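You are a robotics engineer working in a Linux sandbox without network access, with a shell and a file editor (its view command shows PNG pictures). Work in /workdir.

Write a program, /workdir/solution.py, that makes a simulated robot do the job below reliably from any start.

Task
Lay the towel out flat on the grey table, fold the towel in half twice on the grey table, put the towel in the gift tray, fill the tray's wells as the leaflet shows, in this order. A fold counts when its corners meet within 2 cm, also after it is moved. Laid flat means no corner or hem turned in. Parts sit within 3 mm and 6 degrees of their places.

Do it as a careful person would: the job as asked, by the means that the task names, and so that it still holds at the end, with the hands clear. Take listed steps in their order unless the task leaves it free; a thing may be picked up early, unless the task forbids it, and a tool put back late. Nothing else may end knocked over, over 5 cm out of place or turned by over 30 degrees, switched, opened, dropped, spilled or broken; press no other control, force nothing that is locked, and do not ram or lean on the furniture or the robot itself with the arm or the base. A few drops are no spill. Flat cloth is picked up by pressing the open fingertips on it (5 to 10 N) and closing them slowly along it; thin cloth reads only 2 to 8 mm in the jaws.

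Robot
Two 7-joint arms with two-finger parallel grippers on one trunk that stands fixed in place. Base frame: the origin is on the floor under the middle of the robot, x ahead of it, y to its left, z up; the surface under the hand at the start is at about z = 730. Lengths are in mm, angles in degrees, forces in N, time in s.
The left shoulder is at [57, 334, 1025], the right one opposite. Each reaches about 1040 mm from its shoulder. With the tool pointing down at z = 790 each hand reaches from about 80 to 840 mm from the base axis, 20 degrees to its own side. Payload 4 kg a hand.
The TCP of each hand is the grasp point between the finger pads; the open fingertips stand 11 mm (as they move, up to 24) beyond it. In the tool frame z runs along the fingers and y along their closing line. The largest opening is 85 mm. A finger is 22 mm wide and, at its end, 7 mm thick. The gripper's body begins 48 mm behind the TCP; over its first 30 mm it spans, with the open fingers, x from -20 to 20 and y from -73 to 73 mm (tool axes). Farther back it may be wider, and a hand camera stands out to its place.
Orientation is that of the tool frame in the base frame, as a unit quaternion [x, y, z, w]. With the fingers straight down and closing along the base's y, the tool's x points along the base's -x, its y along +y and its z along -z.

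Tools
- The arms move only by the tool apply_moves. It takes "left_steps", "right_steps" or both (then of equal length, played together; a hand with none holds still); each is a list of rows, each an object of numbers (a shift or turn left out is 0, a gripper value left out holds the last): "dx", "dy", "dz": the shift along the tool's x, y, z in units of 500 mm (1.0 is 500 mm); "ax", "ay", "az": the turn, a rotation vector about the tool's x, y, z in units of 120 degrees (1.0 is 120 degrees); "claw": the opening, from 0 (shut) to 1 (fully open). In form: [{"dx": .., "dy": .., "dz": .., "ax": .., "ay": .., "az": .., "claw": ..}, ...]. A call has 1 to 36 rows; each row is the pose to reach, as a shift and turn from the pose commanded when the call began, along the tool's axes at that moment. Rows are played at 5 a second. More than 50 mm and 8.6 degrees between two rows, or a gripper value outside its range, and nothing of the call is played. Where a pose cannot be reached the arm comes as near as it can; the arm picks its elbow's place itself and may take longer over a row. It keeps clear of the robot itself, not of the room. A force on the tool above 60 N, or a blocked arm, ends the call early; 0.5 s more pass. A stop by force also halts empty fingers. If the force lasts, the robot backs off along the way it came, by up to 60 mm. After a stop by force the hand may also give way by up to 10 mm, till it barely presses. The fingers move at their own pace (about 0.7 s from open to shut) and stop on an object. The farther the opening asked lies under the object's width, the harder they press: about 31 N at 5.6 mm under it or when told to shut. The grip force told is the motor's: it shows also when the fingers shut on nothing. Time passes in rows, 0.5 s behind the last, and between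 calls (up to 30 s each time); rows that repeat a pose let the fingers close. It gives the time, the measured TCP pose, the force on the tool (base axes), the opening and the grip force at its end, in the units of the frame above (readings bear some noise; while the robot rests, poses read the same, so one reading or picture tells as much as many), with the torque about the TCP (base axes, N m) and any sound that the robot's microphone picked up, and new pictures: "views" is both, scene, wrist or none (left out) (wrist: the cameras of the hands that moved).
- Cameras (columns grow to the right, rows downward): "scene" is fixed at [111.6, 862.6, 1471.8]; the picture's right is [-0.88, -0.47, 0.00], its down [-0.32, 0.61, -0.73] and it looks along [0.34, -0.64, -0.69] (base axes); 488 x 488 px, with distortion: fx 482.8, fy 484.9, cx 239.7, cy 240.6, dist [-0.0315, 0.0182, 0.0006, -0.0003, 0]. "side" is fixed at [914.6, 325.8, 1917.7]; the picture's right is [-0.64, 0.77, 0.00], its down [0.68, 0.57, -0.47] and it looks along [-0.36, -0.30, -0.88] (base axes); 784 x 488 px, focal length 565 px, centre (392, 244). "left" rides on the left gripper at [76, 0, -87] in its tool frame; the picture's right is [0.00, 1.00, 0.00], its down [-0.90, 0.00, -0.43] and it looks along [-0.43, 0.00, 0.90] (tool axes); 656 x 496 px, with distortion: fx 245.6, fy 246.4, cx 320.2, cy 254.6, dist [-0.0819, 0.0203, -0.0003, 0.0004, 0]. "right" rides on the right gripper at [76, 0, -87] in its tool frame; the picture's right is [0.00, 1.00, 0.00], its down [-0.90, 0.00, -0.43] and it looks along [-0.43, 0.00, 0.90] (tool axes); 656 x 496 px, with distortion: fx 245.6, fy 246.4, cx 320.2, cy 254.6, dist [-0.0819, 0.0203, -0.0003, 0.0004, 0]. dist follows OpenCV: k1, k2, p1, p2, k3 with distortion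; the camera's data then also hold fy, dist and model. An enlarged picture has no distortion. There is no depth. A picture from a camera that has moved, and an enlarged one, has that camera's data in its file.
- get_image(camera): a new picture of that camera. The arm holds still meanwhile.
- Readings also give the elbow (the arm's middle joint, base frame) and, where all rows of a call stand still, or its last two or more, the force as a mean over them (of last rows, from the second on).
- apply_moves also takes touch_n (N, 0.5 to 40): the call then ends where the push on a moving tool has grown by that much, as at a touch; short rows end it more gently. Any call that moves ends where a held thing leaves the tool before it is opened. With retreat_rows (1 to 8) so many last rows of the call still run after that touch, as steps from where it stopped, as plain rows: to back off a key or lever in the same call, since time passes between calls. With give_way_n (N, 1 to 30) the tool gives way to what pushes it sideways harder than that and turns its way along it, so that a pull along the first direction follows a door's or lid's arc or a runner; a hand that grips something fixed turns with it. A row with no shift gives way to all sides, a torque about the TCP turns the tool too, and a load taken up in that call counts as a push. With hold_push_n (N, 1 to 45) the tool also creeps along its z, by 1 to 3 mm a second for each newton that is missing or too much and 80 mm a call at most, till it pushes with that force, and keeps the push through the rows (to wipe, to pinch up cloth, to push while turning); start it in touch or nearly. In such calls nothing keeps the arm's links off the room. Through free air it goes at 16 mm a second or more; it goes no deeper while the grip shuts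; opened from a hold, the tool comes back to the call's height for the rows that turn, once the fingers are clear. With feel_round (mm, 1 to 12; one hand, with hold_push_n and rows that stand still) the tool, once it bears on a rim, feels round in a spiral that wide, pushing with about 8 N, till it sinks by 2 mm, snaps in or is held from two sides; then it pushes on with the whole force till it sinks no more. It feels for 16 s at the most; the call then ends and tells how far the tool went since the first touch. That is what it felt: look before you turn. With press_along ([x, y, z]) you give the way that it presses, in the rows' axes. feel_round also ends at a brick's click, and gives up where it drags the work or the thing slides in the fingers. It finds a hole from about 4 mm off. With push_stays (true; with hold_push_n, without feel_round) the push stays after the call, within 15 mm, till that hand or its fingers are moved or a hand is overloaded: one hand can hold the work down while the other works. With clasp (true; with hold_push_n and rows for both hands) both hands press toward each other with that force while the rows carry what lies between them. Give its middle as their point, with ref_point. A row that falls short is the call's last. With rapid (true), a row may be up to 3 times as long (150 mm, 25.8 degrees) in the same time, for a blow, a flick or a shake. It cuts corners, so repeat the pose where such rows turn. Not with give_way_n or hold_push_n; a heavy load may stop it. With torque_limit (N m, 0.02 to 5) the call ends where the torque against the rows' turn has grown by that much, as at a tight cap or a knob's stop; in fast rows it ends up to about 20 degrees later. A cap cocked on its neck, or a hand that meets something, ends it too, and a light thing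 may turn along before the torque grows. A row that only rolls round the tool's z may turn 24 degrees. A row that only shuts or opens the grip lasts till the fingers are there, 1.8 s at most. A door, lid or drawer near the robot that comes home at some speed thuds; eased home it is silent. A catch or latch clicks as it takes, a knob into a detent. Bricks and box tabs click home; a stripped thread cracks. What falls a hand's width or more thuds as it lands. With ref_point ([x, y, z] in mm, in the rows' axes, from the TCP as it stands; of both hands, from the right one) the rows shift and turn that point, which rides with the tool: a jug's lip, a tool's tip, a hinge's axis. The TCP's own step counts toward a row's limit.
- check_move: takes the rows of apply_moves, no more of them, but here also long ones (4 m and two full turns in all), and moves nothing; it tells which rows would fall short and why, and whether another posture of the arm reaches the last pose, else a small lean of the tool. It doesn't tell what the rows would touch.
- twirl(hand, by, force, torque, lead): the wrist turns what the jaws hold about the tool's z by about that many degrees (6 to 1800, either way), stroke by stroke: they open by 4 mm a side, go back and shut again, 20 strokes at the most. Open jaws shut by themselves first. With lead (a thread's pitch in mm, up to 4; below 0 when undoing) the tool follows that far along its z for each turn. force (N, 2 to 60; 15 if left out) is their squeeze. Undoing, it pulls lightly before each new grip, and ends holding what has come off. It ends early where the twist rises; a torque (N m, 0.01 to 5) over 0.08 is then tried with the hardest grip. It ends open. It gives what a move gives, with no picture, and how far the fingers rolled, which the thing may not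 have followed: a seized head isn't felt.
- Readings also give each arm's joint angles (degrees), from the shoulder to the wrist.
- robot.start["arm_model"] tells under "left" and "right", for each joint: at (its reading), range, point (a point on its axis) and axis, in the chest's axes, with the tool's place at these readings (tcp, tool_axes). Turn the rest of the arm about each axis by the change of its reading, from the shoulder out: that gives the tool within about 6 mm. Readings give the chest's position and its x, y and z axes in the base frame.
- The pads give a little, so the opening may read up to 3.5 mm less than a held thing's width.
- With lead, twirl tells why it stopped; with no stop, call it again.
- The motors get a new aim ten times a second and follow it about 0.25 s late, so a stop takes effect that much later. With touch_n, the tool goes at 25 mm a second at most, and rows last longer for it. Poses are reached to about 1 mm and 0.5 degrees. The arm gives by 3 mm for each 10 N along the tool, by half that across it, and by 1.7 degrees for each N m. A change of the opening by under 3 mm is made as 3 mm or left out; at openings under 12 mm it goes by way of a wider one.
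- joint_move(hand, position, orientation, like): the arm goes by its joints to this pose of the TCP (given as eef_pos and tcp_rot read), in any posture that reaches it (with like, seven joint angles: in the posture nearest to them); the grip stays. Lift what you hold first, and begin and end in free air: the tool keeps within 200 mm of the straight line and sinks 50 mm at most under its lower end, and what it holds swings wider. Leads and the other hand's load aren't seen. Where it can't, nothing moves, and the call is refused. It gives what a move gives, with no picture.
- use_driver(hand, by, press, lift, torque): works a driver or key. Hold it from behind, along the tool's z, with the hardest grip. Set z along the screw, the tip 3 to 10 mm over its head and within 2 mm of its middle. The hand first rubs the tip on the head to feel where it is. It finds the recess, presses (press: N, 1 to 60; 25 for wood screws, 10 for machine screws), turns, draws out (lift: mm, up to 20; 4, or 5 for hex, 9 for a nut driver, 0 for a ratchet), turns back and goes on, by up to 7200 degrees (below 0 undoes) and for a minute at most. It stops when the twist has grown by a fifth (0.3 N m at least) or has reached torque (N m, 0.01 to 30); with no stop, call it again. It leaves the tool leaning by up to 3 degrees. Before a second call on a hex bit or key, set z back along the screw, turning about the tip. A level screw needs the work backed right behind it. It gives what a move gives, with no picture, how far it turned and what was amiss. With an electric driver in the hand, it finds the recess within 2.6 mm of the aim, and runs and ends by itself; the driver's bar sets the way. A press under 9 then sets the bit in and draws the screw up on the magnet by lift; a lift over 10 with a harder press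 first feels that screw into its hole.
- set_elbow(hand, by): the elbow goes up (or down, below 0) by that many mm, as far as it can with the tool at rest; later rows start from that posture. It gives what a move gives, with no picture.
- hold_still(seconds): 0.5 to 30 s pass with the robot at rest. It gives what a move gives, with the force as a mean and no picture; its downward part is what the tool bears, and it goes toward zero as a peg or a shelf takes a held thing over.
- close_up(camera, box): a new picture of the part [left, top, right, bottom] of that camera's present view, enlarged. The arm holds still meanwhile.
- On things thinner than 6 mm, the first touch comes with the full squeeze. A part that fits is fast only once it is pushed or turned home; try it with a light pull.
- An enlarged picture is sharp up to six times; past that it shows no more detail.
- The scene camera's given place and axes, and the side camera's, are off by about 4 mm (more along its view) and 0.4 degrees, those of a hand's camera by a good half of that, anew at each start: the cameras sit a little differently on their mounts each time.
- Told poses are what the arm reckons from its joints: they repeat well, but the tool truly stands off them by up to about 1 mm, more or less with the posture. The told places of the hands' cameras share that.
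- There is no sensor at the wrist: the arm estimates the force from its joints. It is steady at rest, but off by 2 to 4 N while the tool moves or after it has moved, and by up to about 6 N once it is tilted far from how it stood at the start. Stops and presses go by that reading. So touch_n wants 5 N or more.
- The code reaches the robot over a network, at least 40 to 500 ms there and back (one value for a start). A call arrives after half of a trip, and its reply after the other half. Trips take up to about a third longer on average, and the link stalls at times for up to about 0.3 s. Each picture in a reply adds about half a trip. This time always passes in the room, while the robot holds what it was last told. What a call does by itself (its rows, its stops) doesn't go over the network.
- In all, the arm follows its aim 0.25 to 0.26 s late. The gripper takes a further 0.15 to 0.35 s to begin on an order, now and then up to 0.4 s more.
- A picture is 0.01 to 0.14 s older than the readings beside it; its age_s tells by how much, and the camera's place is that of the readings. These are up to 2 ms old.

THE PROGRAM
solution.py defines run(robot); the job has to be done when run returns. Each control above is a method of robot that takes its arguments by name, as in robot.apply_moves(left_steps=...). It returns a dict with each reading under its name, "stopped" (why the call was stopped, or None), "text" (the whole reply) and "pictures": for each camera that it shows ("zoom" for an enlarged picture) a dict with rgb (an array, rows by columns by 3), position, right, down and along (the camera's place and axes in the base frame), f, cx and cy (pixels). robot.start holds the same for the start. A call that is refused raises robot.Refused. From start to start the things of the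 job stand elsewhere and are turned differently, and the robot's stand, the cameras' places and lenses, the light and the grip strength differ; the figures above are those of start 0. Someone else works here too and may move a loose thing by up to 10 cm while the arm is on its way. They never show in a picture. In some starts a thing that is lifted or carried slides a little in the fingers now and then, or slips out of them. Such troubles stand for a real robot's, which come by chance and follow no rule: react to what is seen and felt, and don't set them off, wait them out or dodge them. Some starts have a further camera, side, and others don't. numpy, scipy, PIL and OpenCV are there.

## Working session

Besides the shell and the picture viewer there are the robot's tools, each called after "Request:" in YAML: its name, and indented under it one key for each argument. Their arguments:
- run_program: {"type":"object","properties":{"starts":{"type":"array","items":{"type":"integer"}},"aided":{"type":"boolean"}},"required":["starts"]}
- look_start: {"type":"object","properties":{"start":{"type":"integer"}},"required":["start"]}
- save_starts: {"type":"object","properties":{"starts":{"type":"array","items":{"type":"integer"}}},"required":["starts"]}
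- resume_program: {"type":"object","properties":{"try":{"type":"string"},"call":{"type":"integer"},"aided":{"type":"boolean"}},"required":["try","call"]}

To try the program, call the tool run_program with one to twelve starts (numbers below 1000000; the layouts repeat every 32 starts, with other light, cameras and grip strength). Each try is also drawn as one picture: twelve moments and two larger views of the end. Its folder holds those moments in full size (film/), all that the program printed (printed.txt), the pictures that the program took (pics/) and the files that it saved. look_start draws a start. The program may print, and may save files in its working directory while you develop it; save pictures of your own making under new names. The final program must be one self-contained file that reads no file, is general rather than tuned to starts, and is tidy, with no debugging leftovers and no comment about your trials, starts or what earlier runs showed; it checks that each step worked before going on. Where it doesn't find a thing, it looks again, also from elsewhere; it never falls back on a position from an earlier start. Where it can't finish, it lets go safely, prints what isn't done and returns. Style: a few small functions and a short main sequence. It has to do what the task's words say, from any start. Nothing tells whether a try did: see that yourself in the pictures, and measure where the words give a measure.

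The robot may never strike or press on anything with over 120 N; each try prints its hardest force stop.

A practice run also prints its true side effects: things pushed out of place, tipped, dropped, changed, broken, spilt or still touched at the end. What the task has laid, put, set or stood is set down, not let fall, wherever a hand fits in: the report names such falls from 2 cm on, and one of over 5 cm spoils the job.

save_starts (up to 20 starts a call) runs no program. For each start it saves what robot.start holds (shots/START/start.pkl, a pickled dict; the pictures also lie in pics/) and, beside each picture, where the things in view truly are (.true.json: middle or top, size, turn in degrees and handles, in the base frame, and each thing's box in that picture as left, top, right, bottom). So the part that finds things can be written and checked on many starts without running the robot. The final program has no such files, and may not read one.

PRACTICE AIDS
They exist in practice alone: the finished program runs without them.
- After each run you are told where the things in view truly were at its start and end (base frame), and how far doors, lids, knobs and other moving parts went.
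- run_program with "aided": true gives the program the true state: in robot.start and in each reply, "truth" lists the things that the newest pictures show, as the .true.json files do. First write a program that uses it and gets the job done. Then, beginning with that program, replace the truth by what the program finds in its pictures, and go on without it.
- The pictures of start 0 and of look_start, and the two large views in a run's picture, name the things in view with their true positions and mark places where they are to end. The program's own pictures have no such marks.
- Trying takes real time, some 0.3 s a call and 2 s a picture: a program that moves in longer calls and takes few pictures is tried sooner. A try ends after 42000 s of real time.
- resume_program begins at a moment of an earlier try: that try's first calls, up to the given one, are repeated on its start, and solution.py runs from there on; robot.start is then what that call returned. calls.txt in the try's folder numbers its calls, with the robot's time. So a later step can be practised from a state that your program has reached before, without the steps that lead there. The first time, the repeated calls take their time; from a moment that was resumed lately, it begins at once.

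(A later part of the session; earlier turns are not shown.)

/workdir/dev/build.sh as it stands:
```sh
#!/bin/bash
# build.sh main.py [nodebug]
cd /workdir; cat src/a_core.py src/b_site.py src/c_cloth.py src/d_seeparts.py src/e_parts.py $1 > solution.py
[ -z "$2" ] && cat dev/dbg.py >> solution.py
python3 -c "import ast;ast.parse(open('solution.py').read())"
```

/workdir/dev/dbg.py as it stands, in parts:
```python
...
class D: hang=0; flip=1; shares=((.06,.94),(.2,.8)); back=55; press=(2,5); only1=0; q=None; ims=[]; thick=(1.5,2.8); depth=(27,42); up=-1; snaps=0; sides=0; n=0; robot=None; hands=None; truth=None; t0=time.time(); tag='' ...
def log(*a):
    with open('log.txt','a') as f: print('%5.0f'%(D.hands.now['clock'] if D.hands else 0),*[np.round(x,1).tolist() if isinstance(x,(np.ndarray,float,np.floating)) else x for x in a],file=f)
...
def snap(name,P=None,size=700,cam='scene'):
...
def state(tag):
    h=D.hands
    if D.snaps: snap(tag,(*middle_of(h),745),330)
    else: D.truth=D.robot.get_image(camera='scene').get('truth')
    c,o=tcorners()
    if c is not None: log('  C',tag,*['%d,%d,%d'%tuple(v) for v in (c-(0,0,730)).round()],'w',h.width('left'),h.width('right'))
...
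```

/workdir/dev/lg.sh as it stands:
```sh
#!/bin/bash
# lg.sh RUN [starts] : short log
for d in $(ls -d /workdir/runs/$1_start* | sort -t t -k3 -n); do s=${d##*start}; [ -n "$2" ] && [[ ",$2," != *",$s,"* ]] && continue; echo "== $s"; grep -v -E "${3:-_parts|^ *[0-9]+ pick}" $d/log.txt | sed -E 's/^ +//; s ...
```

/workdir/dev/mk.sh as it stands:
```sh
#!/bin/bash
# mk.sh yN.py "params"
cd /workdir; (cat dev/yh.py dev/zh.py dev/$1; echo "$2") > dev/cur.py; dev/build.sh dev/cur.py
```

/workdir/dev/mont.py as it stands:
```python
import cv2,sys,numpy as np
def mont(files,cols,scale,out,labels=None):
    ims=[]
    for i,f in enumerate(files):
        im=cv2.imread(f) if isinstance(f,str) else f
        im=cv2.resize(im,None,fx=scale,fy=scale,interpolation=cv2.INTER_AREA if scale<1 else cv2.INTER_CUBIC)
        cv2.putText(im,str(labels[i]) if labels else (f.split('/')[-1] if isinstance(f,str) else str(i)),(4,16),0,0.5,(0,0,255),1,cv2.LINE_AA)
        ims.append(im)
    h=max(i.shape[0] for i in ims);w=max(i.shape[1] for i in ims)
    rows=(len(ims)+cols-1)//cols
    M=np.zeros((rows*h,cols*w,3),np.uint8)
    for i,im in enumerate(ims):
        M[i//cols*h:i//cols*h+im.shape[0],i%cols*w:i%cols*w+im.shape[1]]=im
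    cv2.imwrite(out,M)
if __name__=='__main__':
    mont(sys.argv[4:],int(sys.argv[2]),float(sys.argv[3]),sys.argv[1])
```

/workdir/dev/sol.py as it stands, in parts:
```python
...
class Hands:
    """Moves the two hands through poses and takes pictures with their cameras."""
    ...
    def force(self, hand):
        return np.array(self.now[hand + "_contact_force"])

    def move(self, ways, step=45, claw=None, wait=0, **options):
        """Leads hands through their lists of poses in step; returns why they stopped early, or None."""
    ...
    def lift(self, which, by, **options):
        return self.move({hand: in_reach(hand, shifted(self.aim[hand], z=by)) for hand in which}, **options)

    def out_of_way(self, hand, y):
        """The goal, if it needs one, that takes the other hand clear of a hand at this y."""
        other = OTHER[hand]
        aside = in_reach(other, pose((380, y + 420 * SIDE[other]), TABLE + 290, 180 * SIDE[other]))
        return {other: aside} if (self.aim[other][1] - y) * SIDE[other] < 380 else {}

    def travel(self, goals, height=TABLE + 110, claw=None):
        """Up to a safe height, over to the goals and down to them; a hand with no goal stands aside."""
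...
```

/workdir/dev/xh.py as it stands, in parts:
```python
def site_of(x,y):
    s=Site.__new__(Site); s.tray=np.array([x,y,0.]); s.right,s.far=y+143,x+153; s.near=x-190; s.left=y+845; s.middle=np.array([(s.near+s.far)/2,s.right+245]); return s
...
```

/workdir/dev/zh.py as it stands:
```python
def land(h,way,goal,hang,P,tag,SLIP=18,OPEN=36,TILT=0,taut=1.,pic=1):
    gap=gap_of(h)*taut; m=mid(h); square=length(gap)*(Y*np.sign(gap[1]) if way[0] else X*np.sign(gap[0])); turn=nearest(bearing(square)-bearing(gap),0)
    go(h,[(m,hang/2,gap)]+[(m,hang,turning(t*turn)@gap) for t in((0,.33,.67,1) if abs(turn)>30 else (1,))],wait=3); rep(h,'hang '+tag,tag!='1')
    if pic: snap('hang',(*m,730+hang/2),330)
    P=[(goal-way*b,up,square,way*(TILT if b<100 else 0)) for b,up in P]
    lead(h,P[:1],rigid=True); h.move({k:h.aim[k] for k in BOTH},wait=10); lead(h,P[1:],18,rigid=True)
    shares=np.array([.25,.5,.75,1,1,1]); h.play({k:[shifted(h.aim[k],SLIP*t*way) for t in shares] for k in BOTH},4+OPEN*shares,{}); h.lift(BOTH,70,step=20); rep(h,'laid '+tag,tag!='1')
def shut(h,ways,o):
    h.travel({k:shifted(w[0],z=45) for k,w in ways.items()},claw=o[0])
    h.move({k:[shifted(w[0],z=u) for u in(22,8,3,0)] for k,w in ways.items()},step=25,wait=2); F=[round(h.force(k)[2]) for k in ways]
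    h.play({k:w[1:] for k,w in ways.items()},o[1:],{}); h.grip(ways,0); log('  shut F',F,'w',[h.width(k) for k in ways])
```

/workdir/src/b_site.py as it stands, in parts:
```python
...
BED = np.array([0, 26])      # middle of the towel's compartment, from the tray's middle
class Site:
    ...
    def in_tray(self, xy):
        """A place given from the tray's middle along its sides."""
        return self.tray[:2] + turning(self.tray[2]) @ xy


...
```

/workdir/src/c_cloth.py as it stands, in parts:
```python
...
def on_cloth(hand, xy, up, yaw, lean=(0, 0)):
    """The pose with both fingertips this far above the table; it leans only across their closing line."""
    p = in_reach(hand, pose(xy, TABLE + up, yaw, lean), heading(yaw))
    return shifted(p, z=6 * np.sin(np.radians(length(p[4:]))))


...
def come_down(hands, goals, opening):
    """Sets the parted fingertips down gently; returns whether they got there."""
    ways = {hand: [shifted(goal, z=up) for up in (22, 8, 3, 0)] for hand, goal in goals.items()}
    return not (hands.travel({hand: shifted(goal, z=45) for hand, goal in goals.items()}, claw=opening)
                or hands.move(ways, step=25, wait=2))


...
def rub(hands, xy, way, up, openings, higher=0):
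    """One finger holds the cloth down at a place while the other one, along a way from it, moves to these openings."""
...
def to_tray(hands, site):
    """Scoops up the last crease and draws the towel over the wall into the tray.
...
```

```bash
cd /workdir; cat > dev/lf.sh <<'E'
#!/bin/bash
/workdir/dev/lg.sh $1 "$2" "_parts|hem |stretch|survey|trail|to edge|draw_in|open 0.[3-9][0-9] *$|open 0.[12][0-9] *$|untwist| tray \[|C off|C swept|fold2" | awk '/views/{v=1} /^==/{v=0} v||/^==|END|STOP|SHORT|smooth|CRASH/' | sed -E 's/^[0-9]+ //'
E
chmod +x dev/lf.sh; dev/lf.sh 135
```

```text
== 64
smooth 3
views #152 [213,304,209,298] open 0.51 -4,0 0,-2 true 1.0
short s24 0 [2.0,2.5] true 2,3,3 2,1,1
short s25 3 [0.0,0.5] true -1,2,9 2,2,2
pinch l(570,-20) w 7.9 r(388,-19) w 7.9
C over 377,229,11 382,230,4 377,183,13 376,183,19 w 5.3 6.3
C crimp 377,224,4 380,225,2 374,215,17 374,222,6 w 39.9 4.0
s26 0.27 [213,149,214,147] blunt 3 open 0.26 -2,-6 -2,0 1,2 4,4 max 19
short s27 3 [10.0,10.0] true 4,5,17 4,-1,6 8,-3,4 11,-4,2
packet True #184
s28 0.27 [212,148,214,147] blunt 4 open 0.26 -2,-6 -2,0 1,2 4,4 max 19
pinch l(389,130) w 11.6 r(571,143) w 6.9
SHORT r [492,-279,1105,-180,0,0] at [553,-294,975,-180] l [440,341,1105,180,0,0] at [370,-295,973,0] he arm can: row 2 (row 2: the arm would meet the other arm; short by 4.0 mm and 0.0 degrees) right_eef_pos: [553.3,-294.1,999
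s29 0.26 [204,135,212,150] blunt 7 open 0.26 -8,-16 -4,-3 5,10 7,10 max 31
short s30 3 [28.0,26.5] true 1,21,16 5,8,15 13,-4,10 15,-4,8
in tray True [[149.8,216.3],[119.2,82.8]]
C tray 371,-179,10 373,-179,8 358,-205,16 362,-192,15 w 85.1 84.8
END real 995
== 65
views #125 [209,299,210,304] open 0.52 -15,-8 2,7 true -7.5
short s20 0 [0.0,1.0] true -1,0,3 0,7,1
short s21 3 [9.0,8.0] true 0,7,6 15,0,5
STOP row 2 (left hand): the held thing left the tool at [388.2,131.2,798.0] [379.5,-310.6,1044.1]
views #137 [208,297,208,296] open 0.50 -13,-1 5,3 true -2.0
short s24 0 [0.0,0.5] true -2,0,3 2,3,1
short s25 3 [1.5,3.0] true 1,0,8 14,-1,4
views #149 [208,297,207,297] open 0.50 -12,-2 6,2 true -2.0
short s28 0 [0.0,0.5] true -2,0,3 3,3,1
short s29 3 [2.0,3.0] true 2,0,7 13,-1,4
views #161 [208,298,206,295] open 0.50 -12,-1 7,1 true -1.0
short s32 0 [0.0,0.5] true -2,0,3 4,1,1
short s33 3 [2.0,0.5] true 2,0,6 14,-1,4
pinch l(564,-122) w 4.8 r(387,-112) w 4.8
C over 390,146,7 401,147,4 397,74,10 380,90,17 w 4.8 4.8
C crimp 390,146,2 402,148,1 385,135,6 384,146,3 w 40.5 4.3
s34 0.26 [213,150,206,146] blunt 5 open 0.26 -5,-9 -6,2 0,2 12,4 max 21
short s35 3 [13.0,9.5] true 0,13,6 -1,2,3 4,2,2 16,-1,1
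packet True #193
s36 0.26 [212,150,207,145] blunt 4 open 0.26 -5,-9 -6,2 0,2 12,4 max 21
pinch l(388,57) w 8.0 r(568,38) w 7.6
s37 0.26 [208,130,210,179] blunt 33 open 0.25 -6,-12 15,11 -7,0 -2,1 max 31
short s38 3 [21.5,19.0] true -2,20,11 18,-2,7 -3,8,7 1,7,6
in tray True [[147.9,199.1],[109.8,84.2]]
C tray 368,-292,6 385,-282,7 364,-305,11 363,-293,7 w 85.3 84.8
END real 1009
== 67
smooth 2
views #162 [211,301,209,300] open 0.51 -2,3 0,-3 true 3.0
short s23 0 [2.0,3.0] true 3,2,3 3,0,1
short s24 3 [0.5,1.0] true 2,3,2 4,6,1
pinch l(660,-22) w 5.0 r(479,-18) w 3.6
C over 472,232,2 474,229,1 469,176,10 479,188,15 w 4.3 3.6
C crimp 481,273,2 483,269,1 482,284,11 489,285,11 w 39.9 5.0
s25 0.28 [211,162,212,151] blunt 8 open 0.28 5,7 -2,6 -3,-5 -1,-9 max 19
short s26 3 [4.5,32.5] true 8,4,11 1,6,11 1,17,2 4,20,1
packet True #194
s27 0.28 [210,162,212,151] blunt 8 open 0.28 5,7 -2,6 -3,-5 -1,-9 max 19
SHORT l [478,161,766,172,0,3] at [484,159,855,173] r [657,135,768,-188,18,0] at [646,85,846,-187] arm can: row 13 (row 13: the arm would meet the other arm; short by 9.0 mm and 0.0 degrees) left joints allow a turn about the t
pinch l(483,194) w 68.0 r(662,169) lean 18 w 68.0
in tray False 0
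C tray 481,273,2 483,269,1 482,284,11 489,285,11 w 84.8 85.1
out_of_tray
END real 969
== 69
smooth 2
views #130 [208,295,205,300] open 0.51 -3,6 4,-6 true 6.0
short s21 0 [6.0,6.5] true 0,4,4 4,-1,1
short s22 3 [0.5,1.0] true 0,0,1 2,5,1
views #142 [210,296,205,298] open 0.51 -5,5 4,-4 true 4.5
short s25 0 [4.0,4.5] true 1,2,5 5,-1,1
short s26 3 [0.0,1.0] true -1,0,1 3,4,1
views #154 [210,296,206,297] open 0.51 -5,5 5,-3 true 4.0
short s29 0 [3.5,4.5] true 1,1,4 6,-1,1
short s30 3 [0.0,1.0] true 0,0,1 4,4,1
views #166 [209,296,203,292] open 0.51 -10,0 5,-2 true -1.0
short s33 0 [1.0,3.5] true 8,-1,1 3,0,1
short s34 3 [0.0,1.5] true 9,0,2 0,-1,1
pinch l(560,-28) w 8.4 r(382,-27) w 9.6
C over 369,212,1 378,212,2 371,171,15 367,171,16 w 8.4 4.1
C crimp 369,217,1 378,215,1 362,208,6 359,223,4 w 39.7 4.9
s35 0.27 [212,153,217,152] blunt 12 open 0.27 -5,-8 -8,7 11,-1 2,1 max 20
packet False #196
s36 0.27 [212,153,217,152] blunt 11 open 0.27 -5,-8 -8,7 11,-1 2,1 max 20
pinch l(375,127) w 13.3 r(559,137) w 4.9
s37 0.26 [207,135,214,161] blunt 13 open 0.26 -5,4 -4,-10 1,4 8,2 max 17
short s38 3 [13.0,14.0] true 1,-2,14 2,11,11 7,-2,7 14,-1,6
in tray True [[144.7,212.4],[116.1,86.1]]
C tray 368,-186,7 375,-188,6 363,-200,11 362,-186,14 w 84.7 85.3
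END real 1229
== 71
views #124 [209,302,208,303] open 0.50 -2,2 -15,-7 true 4.5
short s20 0 [0.0,7.5] true 16,6,3 1,0,1
short s21 3 [0.5,1.0] true 0,3,3 2,6,1
views #136 [208,303,209,302] open 0.51 -3,-1 -8,0 true -0.5
short s24 0 [2.5,0.5] true 9,5,3 1,5,1
short s25 3 [1.0,1.0] true 2,3,2 5,2,1
pinch l(522,-76) w 6.4 r(344,-79) w 9.9
C over 327,173,2 331,173,1 391,14,10 330,126,24 w 5.2 9.2
C crimp 329,175,2 332,176,1 322,155,12 328,170,11 w 5.2 40.0
s26 0.27 [208,148,219,152] blunt 9 open 0.27 -6,-14 0,1 1,6 4,7 max 25
short s27 3 [21.0,16.5] true 7,20,12 13,6,11 14,1,2 17,0,1
packet False #168
s28 0.27 [209,148,219,152] blunt 8 open 0.27 -6,-14 0,1 1,6 4,7 max 25
pinch l(337,79) w 8.4 r(520,85) w 7.1
s29 0.24 [204,128,205,147] blunt 5 open 0.26 -4,-15 0,-1 1,8 3,8 max 26
short s30 3 [24.5,21.5] true -1,21,18 2,7,17 3,-1,7 5,-1,6
in tray True [[143.6,206.8],[110.3,81.0]]
C tray 320,-234,7 322,-234,6 315,-257,18 319,-243,17 w 84.8 85.3
END real 908
== 73
STOP row 2 (right hand): the held thing left the tool at [359.7,127.5,1104.0] [360.2,-204.3,1104.2]
views #123 [291,411,291,411] open 1.00 
pinch l(235,-35) w 2.9 r(499,-33) w 2.9
drawn True 2.9 2.9
views #136 [208,296,203,299] open 0.52 1,1 0,-11 true 6.0
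short s20 0 [10.0,8.0] true 1,8,5 1,-2,1
short s21 3 [2.0,0.5] true -1,3,2 -2,4,1
views #148 [209,297,204,299] open 0.52 1,1 -1,-8 true 4.5
short s24 0 [7.5,7.0] true 2,5,5 0,-2,1
short s25 3 [2.0,0.5] true 0,3,2 -1,4,1
views #160 [208,298,206,292] open 0.51 -4,-3 0,-2 true -0.5
short s28 0 [0.5,3.0] true 1,0,5 1,-1,1
short s29 3 [0.5,0.0] true 0,1,2 3,0,1
pinch l(288,-165) w 7.5 r(466,-165) w 12.5
C over 276,84,5 280,86,1 275,32,10 274,34,18 w 4.3 11.9
C crimp 278,88,2 282,89,1 277,102,10 277,107,6 w 4.3 41.2
s30 0.26 [212,157,207,149] blunt 4 open 0.27 -2,6 -2,10 0,-8 4,-8 max 19
short s31 3 [4.5,3.0] true 1,1,10 1,-3,6 2,15,2 6,14,1
packet True #192
s32 0.26 [213,156,206,149] blunt 3 open 0.27 -2,6 -2,10 0,-8 4,-8 max 19
pinch l(282,10) w 7.5 r(462,-1) w 9.6
s33 0.25 [204,138,200,160] blunt 15 open 0.26 -3,-4 0,11 -1,-6 3,-1 max 18
short s34 3 [17.5,14.0] true -1,13,16 0,-2,14 1,14,7 4,9,6
in tray True [[145.2,196.3],[114.1,81.1]]
C tray 270,-340,7 274,-335,6 268,-338,16 271,-323,14 w 85.3 85.3
END real 1154
== 75
views #117 [204,298,203,304] open 0.50 -6,-10 6,11 true 10.5
short s19 0 [1.0,1.5] true 0,-2,3 7,7,1
short s20 3 [13.0,11.0] true 6,2,4 0,12,2
STOP row 2 (left hand): the held thing left the tool at [339.9,457.5,798.1] [379.9,-235.3,1044.7]
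views #129 [205,299,202,295] open 0.50 -6,-10 6,8 true 9.0
short s23 0 [1.5,2.0] true 0,-3,3 6,6,1
short s24 3 [5.5,8.0] true 5,-1,4 0,6,2
views #141 [205,299,202,297] open 0.50 -6,-10 7,7 true -8.5
short s27 0 [1.0,1.5] true 0,-2,2 6,7,1
short s28 3 [4.5,7.0] true 6,-1,2 -1,4,2
views #153 [202,300,203,291] open 0.50 -11,-4 4,0 true -2.0
short s31 0 [1.0,1.5] true 0,-2,2 11,1,1
short s32 3 [0.5,1.5] true 3,-1,2 0,-1,2
pinch l(505,232) w 3.5 r(333,233) w 4.1
C over 321,427,25 331,431,14 327,486,2 324,486,3 w 3.5 3.5
C crimp 330,519,17 333,498,20 334,510,1 331,510,2 w 39.2 3.5
s33 0.27 [212,144,205,152] blunt 5 open 0.26 1,-11 -2,10 -1,1 2,1 max 22
short s34 3 [26.5,24.5] true 8,22,20 1,2,17 4,11,2 7,10,1
packet False #185
s35 0.27 [212,144,205,153] blunt 5 open 0.26 1,-11 -2,10 -1,1 2,1 max 22
SHORT l [497,368,766,172,0,3] at [497,367,766,172] r [319,392,766,-8,0,3] at [318,392,792,-8] row 25 (row 25: joint 4 at its end (1 is at the shoulder); short by 25.0 mm and 4.0 degrees) left joints allow a turn about the tool
pinch l(501,401) w 68.0 r(323,425) w 68.0
in tray False 0
C tray 330,519,17 333,498,20 334,510,1 331,510,2 w 85.3 85.3
out_of_tray
END real 791
== 77
SHORT r [346,313,930,-181,2,5] at [347,313,917,-181] he arm can: row 3 (row 3: the arm would meet the other arm; short by 12.0 mm and 1.0 degrees) right joints allow a turn about the tool's z of: [110.0,-250.0] chest position:
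END real 1184
== 78
smooth 1
views #155 [210,299,206,299] open 0.49 -5,-4 3,3 true -3.5
short s23 0 [0.0,0.5] true 5,5,1 2,2,1
short s24 3 [3.5,1.5] true 0,4,8 4,0,1
pinch l(571,-123) w 4.4 r(392,-120) w 6.4
C over 380,121,7 384,125,1 391,81,10 387,84,11 w 4.4 6.8
C crimp 381,125,4 385,128,1 383,136,8 382,140,7 w 40.0 3.5
s25 0.26 [216,145,210,147] blunt 4 open 0.26 0,4 -1,8 -2,-7 2,-4 max 15
short s26 3 [4.0,4.5] true 0,0,8 -1,-3,7 -1,11,4 2,7,1
packet True #187
s27 0.26 [215,146,208,147] blunt 4 open 0.26 0,4 -1,8 -2,-7 2,-4 max 15
pinch l(394,44) w 13.6 r(576,42) w 6.8
s28 0.25 [206,134,210,144] blunt 6 open 0.25 1,8 -4,-2 0,-4 2,0 max 13
short s29 3 [11.5,9.5] true 0,0,14 -4,10,14 0,11,9 1,7,6
in tray True [[144.1,209.7],[116.8,77.0]]
C tray 368,-289,9 370,-285,6 364,-287,14 369,-277,14 w 85.1 84.7
END real 1094
== 81
STOP row 7 (left hand): the held thing left the tool at [444.7,38.1,826.1] [380.3,-571.1,1044.7]
views #135 [294,408,295,406] open 1.00 
pinch l(279,-172) w 2.7 r(546,-171) w 2.7
drawn True 2.7 2.7
views #148 [209,311,208,298] open 0.52 1,-1 -1,3 true 2.0
short s24 0 [4.5,5.5] true 2,3,9 3,2,8
short s25 3 [0.0,2.5] true 0,-2,4 1,0,1
STOP row 2 (right hand): the held thing left the tool at [380.4,188.2,1044.5] [337.3,-239.5,797.2]
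views #160 [209,304,207,294] open 0.51 -1,-1 -2,3 true 2.0
short s28 0 [0.0,1.5] true 2,0,7 2,0,5
short s29 3 [0.0,0.5] true 0,-2,4 1,0,1
pinch l(339,-202) w 5.1 r(517,-202) w 5.9
C over 325,-2,18 327,-3,22 323,44,4 325,42,1 w 5.1 4.3
C crimp 323,42,7 324,50,7 325,44,3 326,41,1 w 41.0 4.3
s30 0.27 [210,151,211,152] blunt 5 open 0.27 -2,-2 0,6 0,0 2,-3 max 11
short s31 3 [5.5,5.0] true 1,14,7 2,6,7 3,12,3 4,15,1
packet True #192
s32 0.27 [209,151,210,152] blunt 5 open 0.27 -2,-2 0,6 0,0 2,-3 max 11
pinch l(338,-42) w 8.6 r(517,-38) w 6.2
s33 0.25 [209,140,206,139] blunt 9 open 0.25 4,1 2,3 -3,0 -4,-3 max 11
short s34 3 [0.5,2.5] true 1,1,13 0,0,12 -5,3,8 -6,6,6
in tray True [[142.5,203.8],[112.1,82.1]]
C tray 319,-526,13 317,-524,12 312,-527,8 311,-530,6 w 85.0 85.0
END real 1180
== 83
views #99 [294,410,294,411] open 1.00 
pinch l(698,112) w 2.4 r(433,111) w 2.4
drawn True 2.4 2.0
views #112 [206,299,206,295] open 0.50 -2,0 0,-4 true 2.0
short s15 0 [4.5,5.5] true 0,2,5 0,-1,1
short s16 3 [0.5,1.0] true 0,1,7 2,1,6
views #124 [207,299,205,295] open 0.51 -2,0 1,-2 true 1.0
short s19 0 [3.5,4.5] true 0,0,4 1,-1,1
short s20 3 [0.5,1.0] true 0,1,7 1,1,6
views #136 [208,298,205,295] open 0.51 -2,0 0,-1 true 0.5
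short s23 0 [3.0,4.5] true 2,-1,4 2,-2,1
short s24 3 [0.5,1.0] true 0,1,7 1,1,6
views #148 [208,298,206,294] open 0.51 -2,0 0,-1 true 0.5
short s27 0 [0.0,4.5] true 2,-1,4 2,-2,1
short s28 3 [0.5,1.0] true 0,1,7 2,1,6
views #160 [208,298,206,294] open 0.51 -2,0 0,0 true 0.0
short s31 0 [0.5,5.0] true 2,-1,4 2,-1,1
short s32 3 [0.5,1.0] true 0,1,7 2,1,6
pinch l(672,-25) w 7.1 r(495,-20) w 12.1
C over 487,227,8 488,226,6 480,177,12 480,175,15 w 4.1 12.1
C crimp 490,231,4 491,230,2 482,230,9 483,239,7 w 40.5 3.2
s33 0.27 [211,147,213,153] blunt 8 open 0.27 -4,-2 -4,6 4,-2 4,-2 max 13
short s34 3 [10.0,9.0] true 0,10,9 0,1,7 7,8,4 8,9,2
packet True #192
s35 0.27 [210,148,214,153] blunt 8 open 0.27 -4,-2 -4,6 4,-2 4,-2 max 13
SHORT l [490,109,766,-3,0,3] at [490,109,839,-3] r [671,100,767,-183,14,2] at [665,79,843,-183] arm can: row 24 (row 24: the arm would meet the other arm; short by 22.0 mm and 1.0 degrees) left joints allow a turn about the to
pinch l(491,143) w 68.3 r(673,133) lean 14 w 68.3
SHORT r [597,-275,1105,-180,0,0] at [666,79,929,-183] l [440,345,1105,180,0,0] at [490,110,943,-3] he arm can: row 1 (row 1: the arm would meet the other arm; short by 16.0 mm and 1.0 degrees) left joints allow a turn about th
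in tray False 0
C tray 490,231,4 491,230,2 482,230,9 483,239,7 w 85.2 85.2
out_of_tray
END real 1010
== 87
views #126 [208,299,206,303] open 0.52 0,-8 -3,7 true -7.5
short s19 0 [9.5,7.0] true 1,0,5 1,8,4
short s20 3 [1.5,0.0] true -3,2,1 0,9,1
views #138 [208,297,217,297] open 0.52 6,9 -30,-13 true 11.0
short s23 0 [0.0,0.5] true 8,5,3 2,-3,1
short s24 3 [10.0,7.5] true -2,9,1 27,-1,1
views #150 [209,296,218,298] open 0.52 6,9 -30,-11 true 10.0
short s27 0 [0.0,0.5] true 9,6,3 2,-2,1
short s28 3 [8.0,7.5] true -1,6,1 28,-3,1
views #162 [209,297,213,296] open 0.51 7,7 -28,-11 true 9.0
short s31 0 [0.5,0.0] true 9,5,2 2,-2,1
short s32 3 [9.5,7.5] true -2,7,1 25,-3,1
STOP row 2 (right hand): the held thing left the tool at [379.6,468.3,1044.0] [316.3,56.9,797.7]
views #174 [209,296,213,297] open 0.51 8,6 -27,-8 true 7.0
short s35 0 [0.5,0.0] true 9,5,2 1,-1,1
short s36 3 [10.0,11.0] true 1,7,1 27,-2,1
pinch l(305,-174) w 4.3 r(483,-190) w 5.9
C over 323,29,26 310,30,23 309,68,1 335,77,1 w 3.3 3.3
C crimp 317,62,10 313,80,7 305,62,1 334,74,1 w 3.6 39.6
s37 0.27 [214,144,211,153] blunt 11 open 0.27 0,-8 -4,10 -12,-8 17,4 max 31
short s38 3 [20.5,20.0] true 10,18,10 5,0,7 -1,19,1 26,4,1
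packet False #206
s39 0.27 [214,145,212,153] blunt 10 open 0.27 0,-8 -4,10 -12,-8 17,4 max 31
pinch l(312,-15) w 6.3 r(495,-15) w 5.0
s40 0.27 [202,161,187,147] blunt 9 open 0.26 -4,-13 1,10 21,16 -17,-13 max 47
short s41 3 [33.0,30.5] true 9,28,13 9,4,13 27,-5,7 -3,31,6
in tray True [[149.3,209.9],[115.5,87.3]]
C tray 334,-437,13 339,-414,13 321,-437,6 359,-408,7 w 85.1 85.1
END real 1189
```

```bash
cd /workdir/runs; python3 - <<'E'
import pickle,cv2,numpy as np,glob
ims=[]
for s,(a,b) in {64:(28,29),65:(36,37),73:(32,33),78:(27,28)}.items():
    col=[]
    for n in(a,b):
        d=pickle.load(open(glob.glob(f'135_start{s}/s{n}_towel.pkl')[0],'rb')); im=d['cam']['rgb'][...,::-1]
        h,w=im.shape[:2]; r=im[...,2].astype(float); g=im[...,1].astype(float); m=(np.log(r+6)-np.log(g+6)<-.35)
        m=cv2.morphologyEx(m.astype(np.uint8),cv2.MORPH_OPEN,np.ones((5,5))); ys,xs=np.nonzero(m); cy,cx=int(np.median(ys)),int(np.median(xs)); R=int(4.6*np.median(abs(xs-cx)))//2+40
        R=min(R,cx,cy,w-cx,h-cy); col.append(cv2.resize(im[cy-R:cy+R,cx-R:cx+R],(380,380),interpolation=cv2.INTER_CUBIC))
    ims.append(np.vstack(col))
cv2.imwrite('/workdir/m.jpg',np.hstack(ims))
E
```

```text
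(no output)
```

View /workdir/m.jpg

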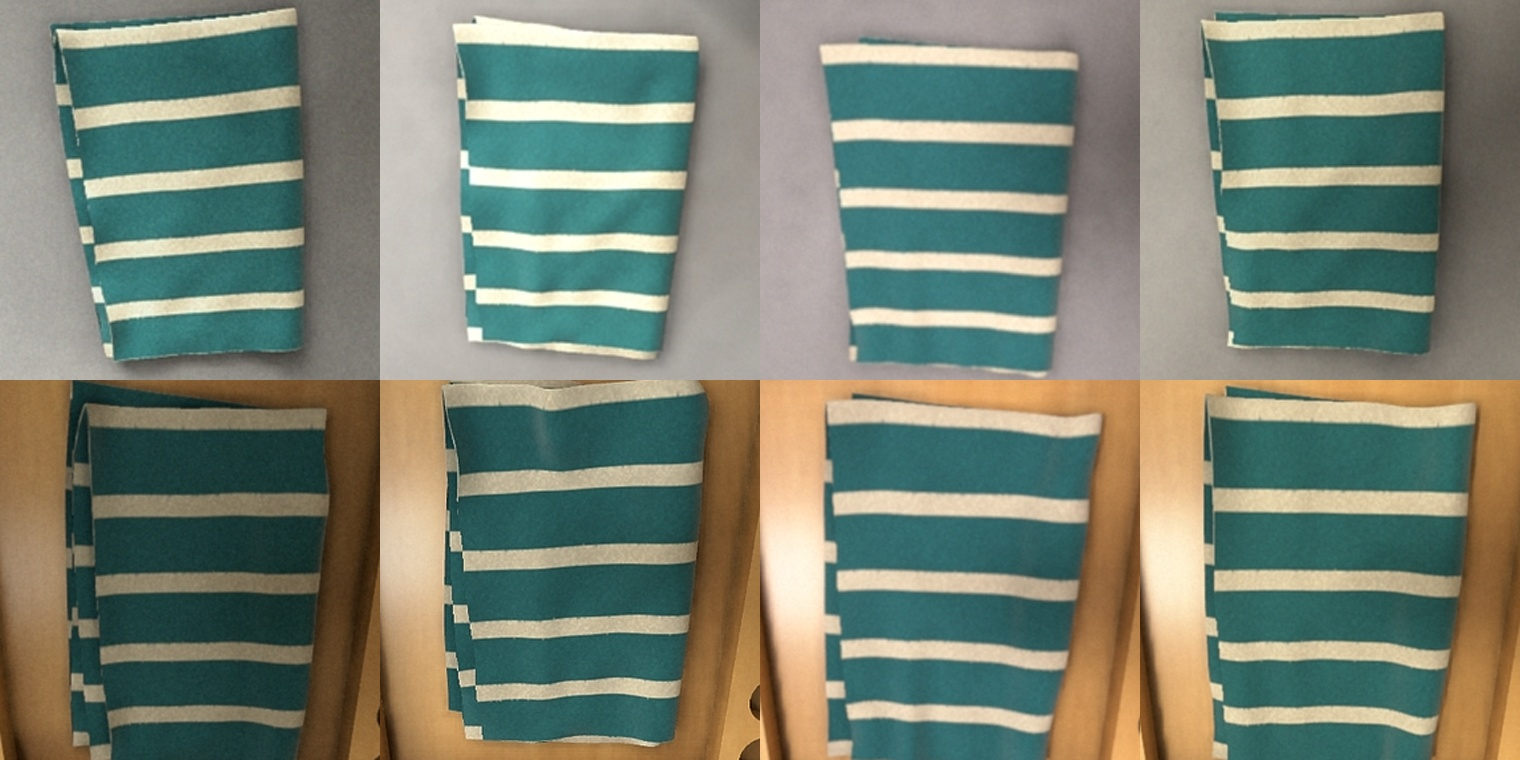

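```bash
cd /workdir; sed -n '180,215p' runs/135_start64/calls.txt | cut -c1-110 | awk 'NR<=3||NR%3==0'; cat > dev/r1.py <<'E'
def press(h,hand,xy,up,yaw,o=0):
    g=on_cloth(hand,np.array(xy,float),up,yaw); come_down(h,{hand:g},o); h.move({hand:g},wait=3); F=h.force(hand)[2]; h.lift([hand],45,step=25); return round(F)
def run(robot):
    h=Hands(robot); site=site_of(*SITE); D.folding=1; D.ims=[]; state('0')
    to_tray(h,site); h.travel(h.out_of_way('right',site.tray[1])); state('tray')
    snap('a',(*site.in_tray(BED),740),330,'side')
    for xy,up in (((375,-295),10),((375,-320),10)):
        F=press(h,'right',xy,up,-180); state('press %s %s F%d'%(xy,up,F))
    for xy,way,up,o,hi in TODO:
        rub(h,np.array(xy,float),way,up,o,hi); state('jog %s %s'%(up,hi))
    snap('b',(*site.in_tray(BED),740),330,'side')
E
dev/mk.sh r1.py "SITE=(475,-275); TODO=[((385,-184),-Y,7,np.arange(50,20,-3.2),4)]"
```

```text
180 348.5 s get_image
181 351.0 s apply_moves
182 351.1 s close_up
185 356.0 s apply_moves
188 358.7 s close_up
191 367.9 s apply_moves
194 375.2 s apply_moves
197 384.6 s apply_moves
200 389.9 s apply_moves
203 395.4 s get_image
206 403.6 s apply_moves
209 405.6 s close_up
212 407.6 s apply_moves
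```

Request:
resume_program:
  try: "135_start64"
  call: 184
  aided: true

```text
start 64: the program ran to its end; ended at 415 s after 34 calls; force stops 0; side effects: none; picture: runs/136_start64/film.png
truly, at the start (base frame, mm): towel middle [500.0, 28.0, 753.0], its own corners [[529.0, 143.0, 732.0], [468.0, 47.0, 731.0], [390.0, -45.0, 741.0], [596.0, 47.0, 731.0]], 20% lying open; grey table top [615.0, 55.0, 730.0], turned -90.0 degrees; gift tray top [475.0, -249.0, 735.0], turned -90.0 degrees; cedar block middle [533.0, 384.0, 752.0], turned -123.0 degrees; cedar block middle [598.0, 389.0, 752.0], turned 35.0 degrees; soap bar middle [672.0, 325.0, 752.0], turned 90.0 degrees; teal mending spool middle [537.0, 472.0, 753.0], turned 121.0 degrees; yellow mending spool middle [374.0, 297.0, 753.0], turned -55.0 degrees; cream mending spool middle [383.0, 491.0, 753.0], turned 59.0 degrees; gift tray leaflet middle [790.0, -116.0, 863.0], turned -92.0 degrees; gift tray middle [475.0, -275.0, 745.0], turned -90.0 degrees
truly, at the end (base frame, mm): towel middle [463.0, -248.0, 739.0], its own corners [[370.0, -172.0, 738.0], [372.0, -171.0, 737.0], [364.0, -179.0, 751.0], [366.0, -174.0, 739.0]], 26% lying open; grey table top [615.0, 55.0, 730.0], turned -90.0 degrees; gift tray top [475.0, -249.0, 735.0], turned -90.0 degrees; cedar block middle [710.0, 453.0, 752.0], turned -119.0 degrees; cedar block middle [619.0, 452.0, 752.0], turned 48.0 degrees; soap bar middle [725.0, 318.0, 752.0], turned 90.0 degrees; teal mending spool middle [537.0, 472.0, 753.0], turned 121.0 degrees; yellow mending spool middle [455.0, 453.0, 753.0], turned -32.0 degrees; cream mending spool middle [383.0, 491.0, 753.0], turned 59.0 degrees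; gift tray middle [475.0, -275.0, 745.0], turned -90.0 degrees; hand wheel middle [350.0, -560.0, 761.0], turned 90.0 degrees; stretcher middle [530.0, -532.0, 747.0], turned 0.0 degrees; gift tray leaflet middle [790.0, -116.0, 863.0], turned -92.0 degrees; loom beam middle [524.0, -590.0, 743.0], turned -90.0 degrees; thumb nut middle [350.0, -630.0, 736.0], turned -90.0 degrees
```

```bash
cd /workdir; dev/lg.sh 136; python3 dev/mont.py m.jpg 2 0.8 runs/136_start64/s*_[ab].jpg
```

```text
== 64
353 C 0 377,224,4 380,225,2 374,215,17 374,222,6 w 85.1 85.1
356 s01 0.27 [212,149,214,147] blunt 3 open 0.26 -2,-6 -2,0 1,2 4,4 max 19
371 pinch l(389,129) w 10.6 r(572,143) w 4.3
390 C tray 370,-175,8 371,-175,6 361,-198,17 364,-185,16 w 40.3 40.3
399 C press (375,-295) 10 F0 370,-175,8 372,-175,6 361,-198,17 364,-185,16 w 40.3 0.0
405 C press (375,-320) 10 F0 370,-174,8 372,-174,6 361,-197,17 364,-184,16 w 40.3 0.0
414 C jog 7 4 370,-172,8 372,-171,7 364,-179,21 366,-174,9 w 50.5 20.8
414 END real 882
```

View /workdir/m.jpg

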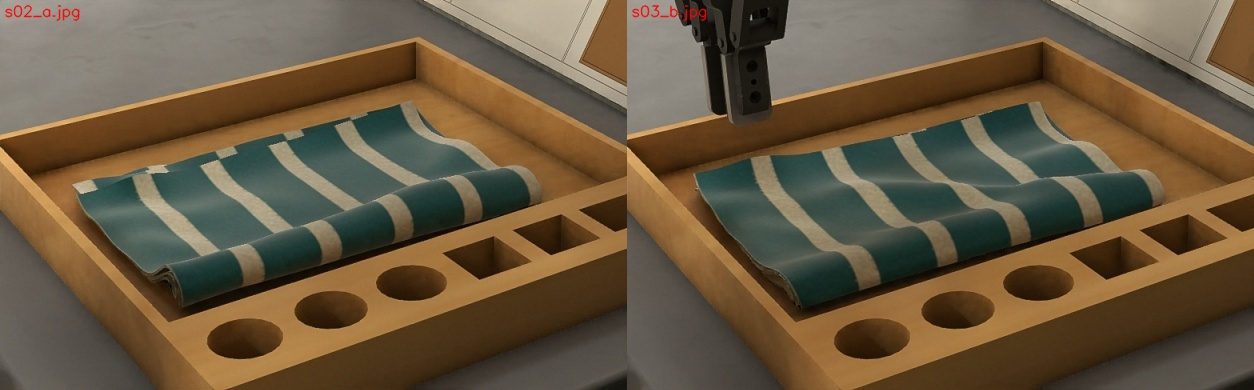

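```bash
cd /workdir; for s in 64 65 67 69 71 73 75 78 81 83 87; do echo "== $s"; grep -E " C (over|off|swept|crimp)" runs/135_start$s/log.txt | sed -E 's/^ *[0-9]+ +C //; s/ w .*//' | tr '\n' '|'; echo; done; dev/lg.sh 135 77 "_parts|survey|stretch" | cut -c1-110 | grep -E "^[0-9]+ s[0-9]+ |shake|smooth|hem" | sed -E 's/^[0-9]+ //' | tr '\n' '|' | cut -c1-2200
```

```text
== 64
over 377,229,11 382,230,4 377,183,13 376,183,19|off 377,229,9 380,228,2 377,210,24 378,212,27|swept 378,227,7 381,226,1 375,217,14 376,223,17|crimp 377,224,4 380,225,2 374,215,17 374,222,6|
== 65
over 390,146,7 401,147,4 397,74,10 380,90,17|off 391,148,4 401,148,3 385,133,11 383,143,3|swept 390,146,3 401,147,2 385,136,8 382,144,3|crimp 390,146,2 402,148,1 385,135,6 384,146,3|
== 67
over 472,232,2 474,229,1 469,176,10 479,188,15|off 471,231,2 474,228,1 477,231,26 480,245,12|swept 480,273,2 482,269,1 483,286,8 488,289,9|crimp 481,273,2 483,269,1 482,284,11 489,285,11|
== 69
over 369,212,1 378,212,2 371,171,15 367,171,16|off 370,217,1 379,215,1 367,201,22 361,221,20|swept 368,215,2 378,214,1 365,210,14 359,223,13|crimp 369,217,1 378,215,1 362,208,6 359,223,4|
== 71
over 327,173,2 331,173,1 391,14,10 330,126,24|off 327,173,4 331,173,1 395,16,13 330,167,15|swept 328,176,3 331,175,1 322,154,10 328,171,12|crimp 329,175,2 332,176,1 322,155,12 328,170,11|
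== 73
over 276,84,5 280,86,1 275,32,10 274,34,18|off 276,86,2 280,88,1 279,55,26 275,100,17|swept 277,84,2 281,86,1 276,102,8 275,103,2|crimp 278,88,2 282,89,1 277,102,10 277,107,6|
== 75
over 321,427,25 331,431,14 327,486,2 324,486,3|off 332,520,19 335,496,22 334,513,1 331,512,2|swept 331,521,17 334,504,19 333,511,1 330,511,2|crimp 330,519,17 333,498,20 334,510,1 331,510,2|
== 78
over 380,121,7 384,125,1 391,81,10 387,84,11|off 383,129,6 387,132,1 385,133,12 388,142,13|swept 382,128,5 385,131,1 384,137,8 383,143,8|crimp 381,125,4 385,128,1 383,136,8 382,140,7|
== 81
over 325,-2,18 327,-3,22 323,44,4 325,42,1|off 323,40,14 324,46,15 324,45,3 325,42,1|swept 324,46,9 324,51,9 324,45,3 325,43,1|crimp 323,42,7 324,50,7 325,44,3 326,41,1|
== 83
over 487,227,8 488,226,6 480,177,12 480,175,15|off 488,231,5 489,230,3 482,232,11 480,239,10|swept 489,230,4 490,229,2 482,231,11 481,238,8|crimp 490,231,4 491,230,2 482,230,9 483,239,7|
== 87
over 323,29,26 310,30,23 309,68,1 335,77,1|off 330,52,33 313,80,12 307,66,1 334,76,1|swept 316,62,6 313,82,11 307,66,1 334,75,1|crimp 317,62,10 313,80,7 305,62,1 334,74,1|
s11 0.21 [69,175,109,229] blunt 13 open 0.21 |hem 0.00 span 254|s12 0.46 [212,180,223,336] blunt 79 open 0.45 |hem 0.70 span 312|s13 0.54 [235,319,444,248] blunt 202 open 0.53 |hem 0.68 span 276|s14 0.69 [245,295,230,347] blunt 7 open 0.66 |hem 0.75 span 349|s15 0.66 [241,336,215,353] blunt 13 open 0.67 |s16 0.82 [300,343,267,343] blunt 5 open 0.80 |hem 0.72 span 342|s17 0.67 [238,391,213,360] blunt 16 open 0.69 |s18 0.89 [298,395,288,354] blunt 15 open 0.86 |hem 0.72 span 351|s19 0.78 [243,397,247,352] blunt 2 open 0.79 |s20 0.95 [300,398,292,357] blunt 4 open 0.93 |hem 0.75 span 397|s21 0.87 [250,388,272,409] blunt 3 open 0.87 |hem 0.72 span 404|s22 0.73 [209,402,227,403] blunt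 3 open 0.75 |s23 0.94 [273,403,280,408] blunt 3 open 0.93 |hem 0.70 span 402|s24 0.74 [223,406,218,403] blunt 2 open 0.76 |s25 0.94 [283,406,281,408] blunt 3 open 0.91 |
```

```bash
cd /workdir; tail -12 runs/135_start77/log.txt | cut -c1-200; python3 dev/mont.py m.jpg 4 0.7 runs/135_start77/s2[0135]_towel.jpg
```

```text
  379 s23_towel #179 share 0.94 sides [273, 403, 280, 408] blunt 3 open 0.93 
  379   hem 0.70 span 402
  390   pinch l(365,496) lean 0 w 2.4 F 10 r(374,116) lean 0 w 2.7 F 7
  395   stretch 392:4.0 w 2.4 2.4
  401   to edge
  407 s24_towel #190 share 0.74 sides [223, 406, 218, 403] blunt 2 open 0.76 
  415   draw_in
  419 s25_towel #194 share 0.94 sides [283, 406, 281, 408] blunt 3 open 0.91 
  428 views #198 [282, 407, 280, 407] open 0.91  
  441   pinch l(599,309) lean 0 w 8.3 F 8 r(346,313) lean 0 w 6.5 F 6
  447   SHORT r [346, 313, 930, -181, 2, 5] at [347, 313, 917, -181] he arm can: row 3 (row 3: the arm would meet the other arm; short by 12.0 mm and 1.0 degrees) right joints allow a turn about the t
  447 END real 1184
```

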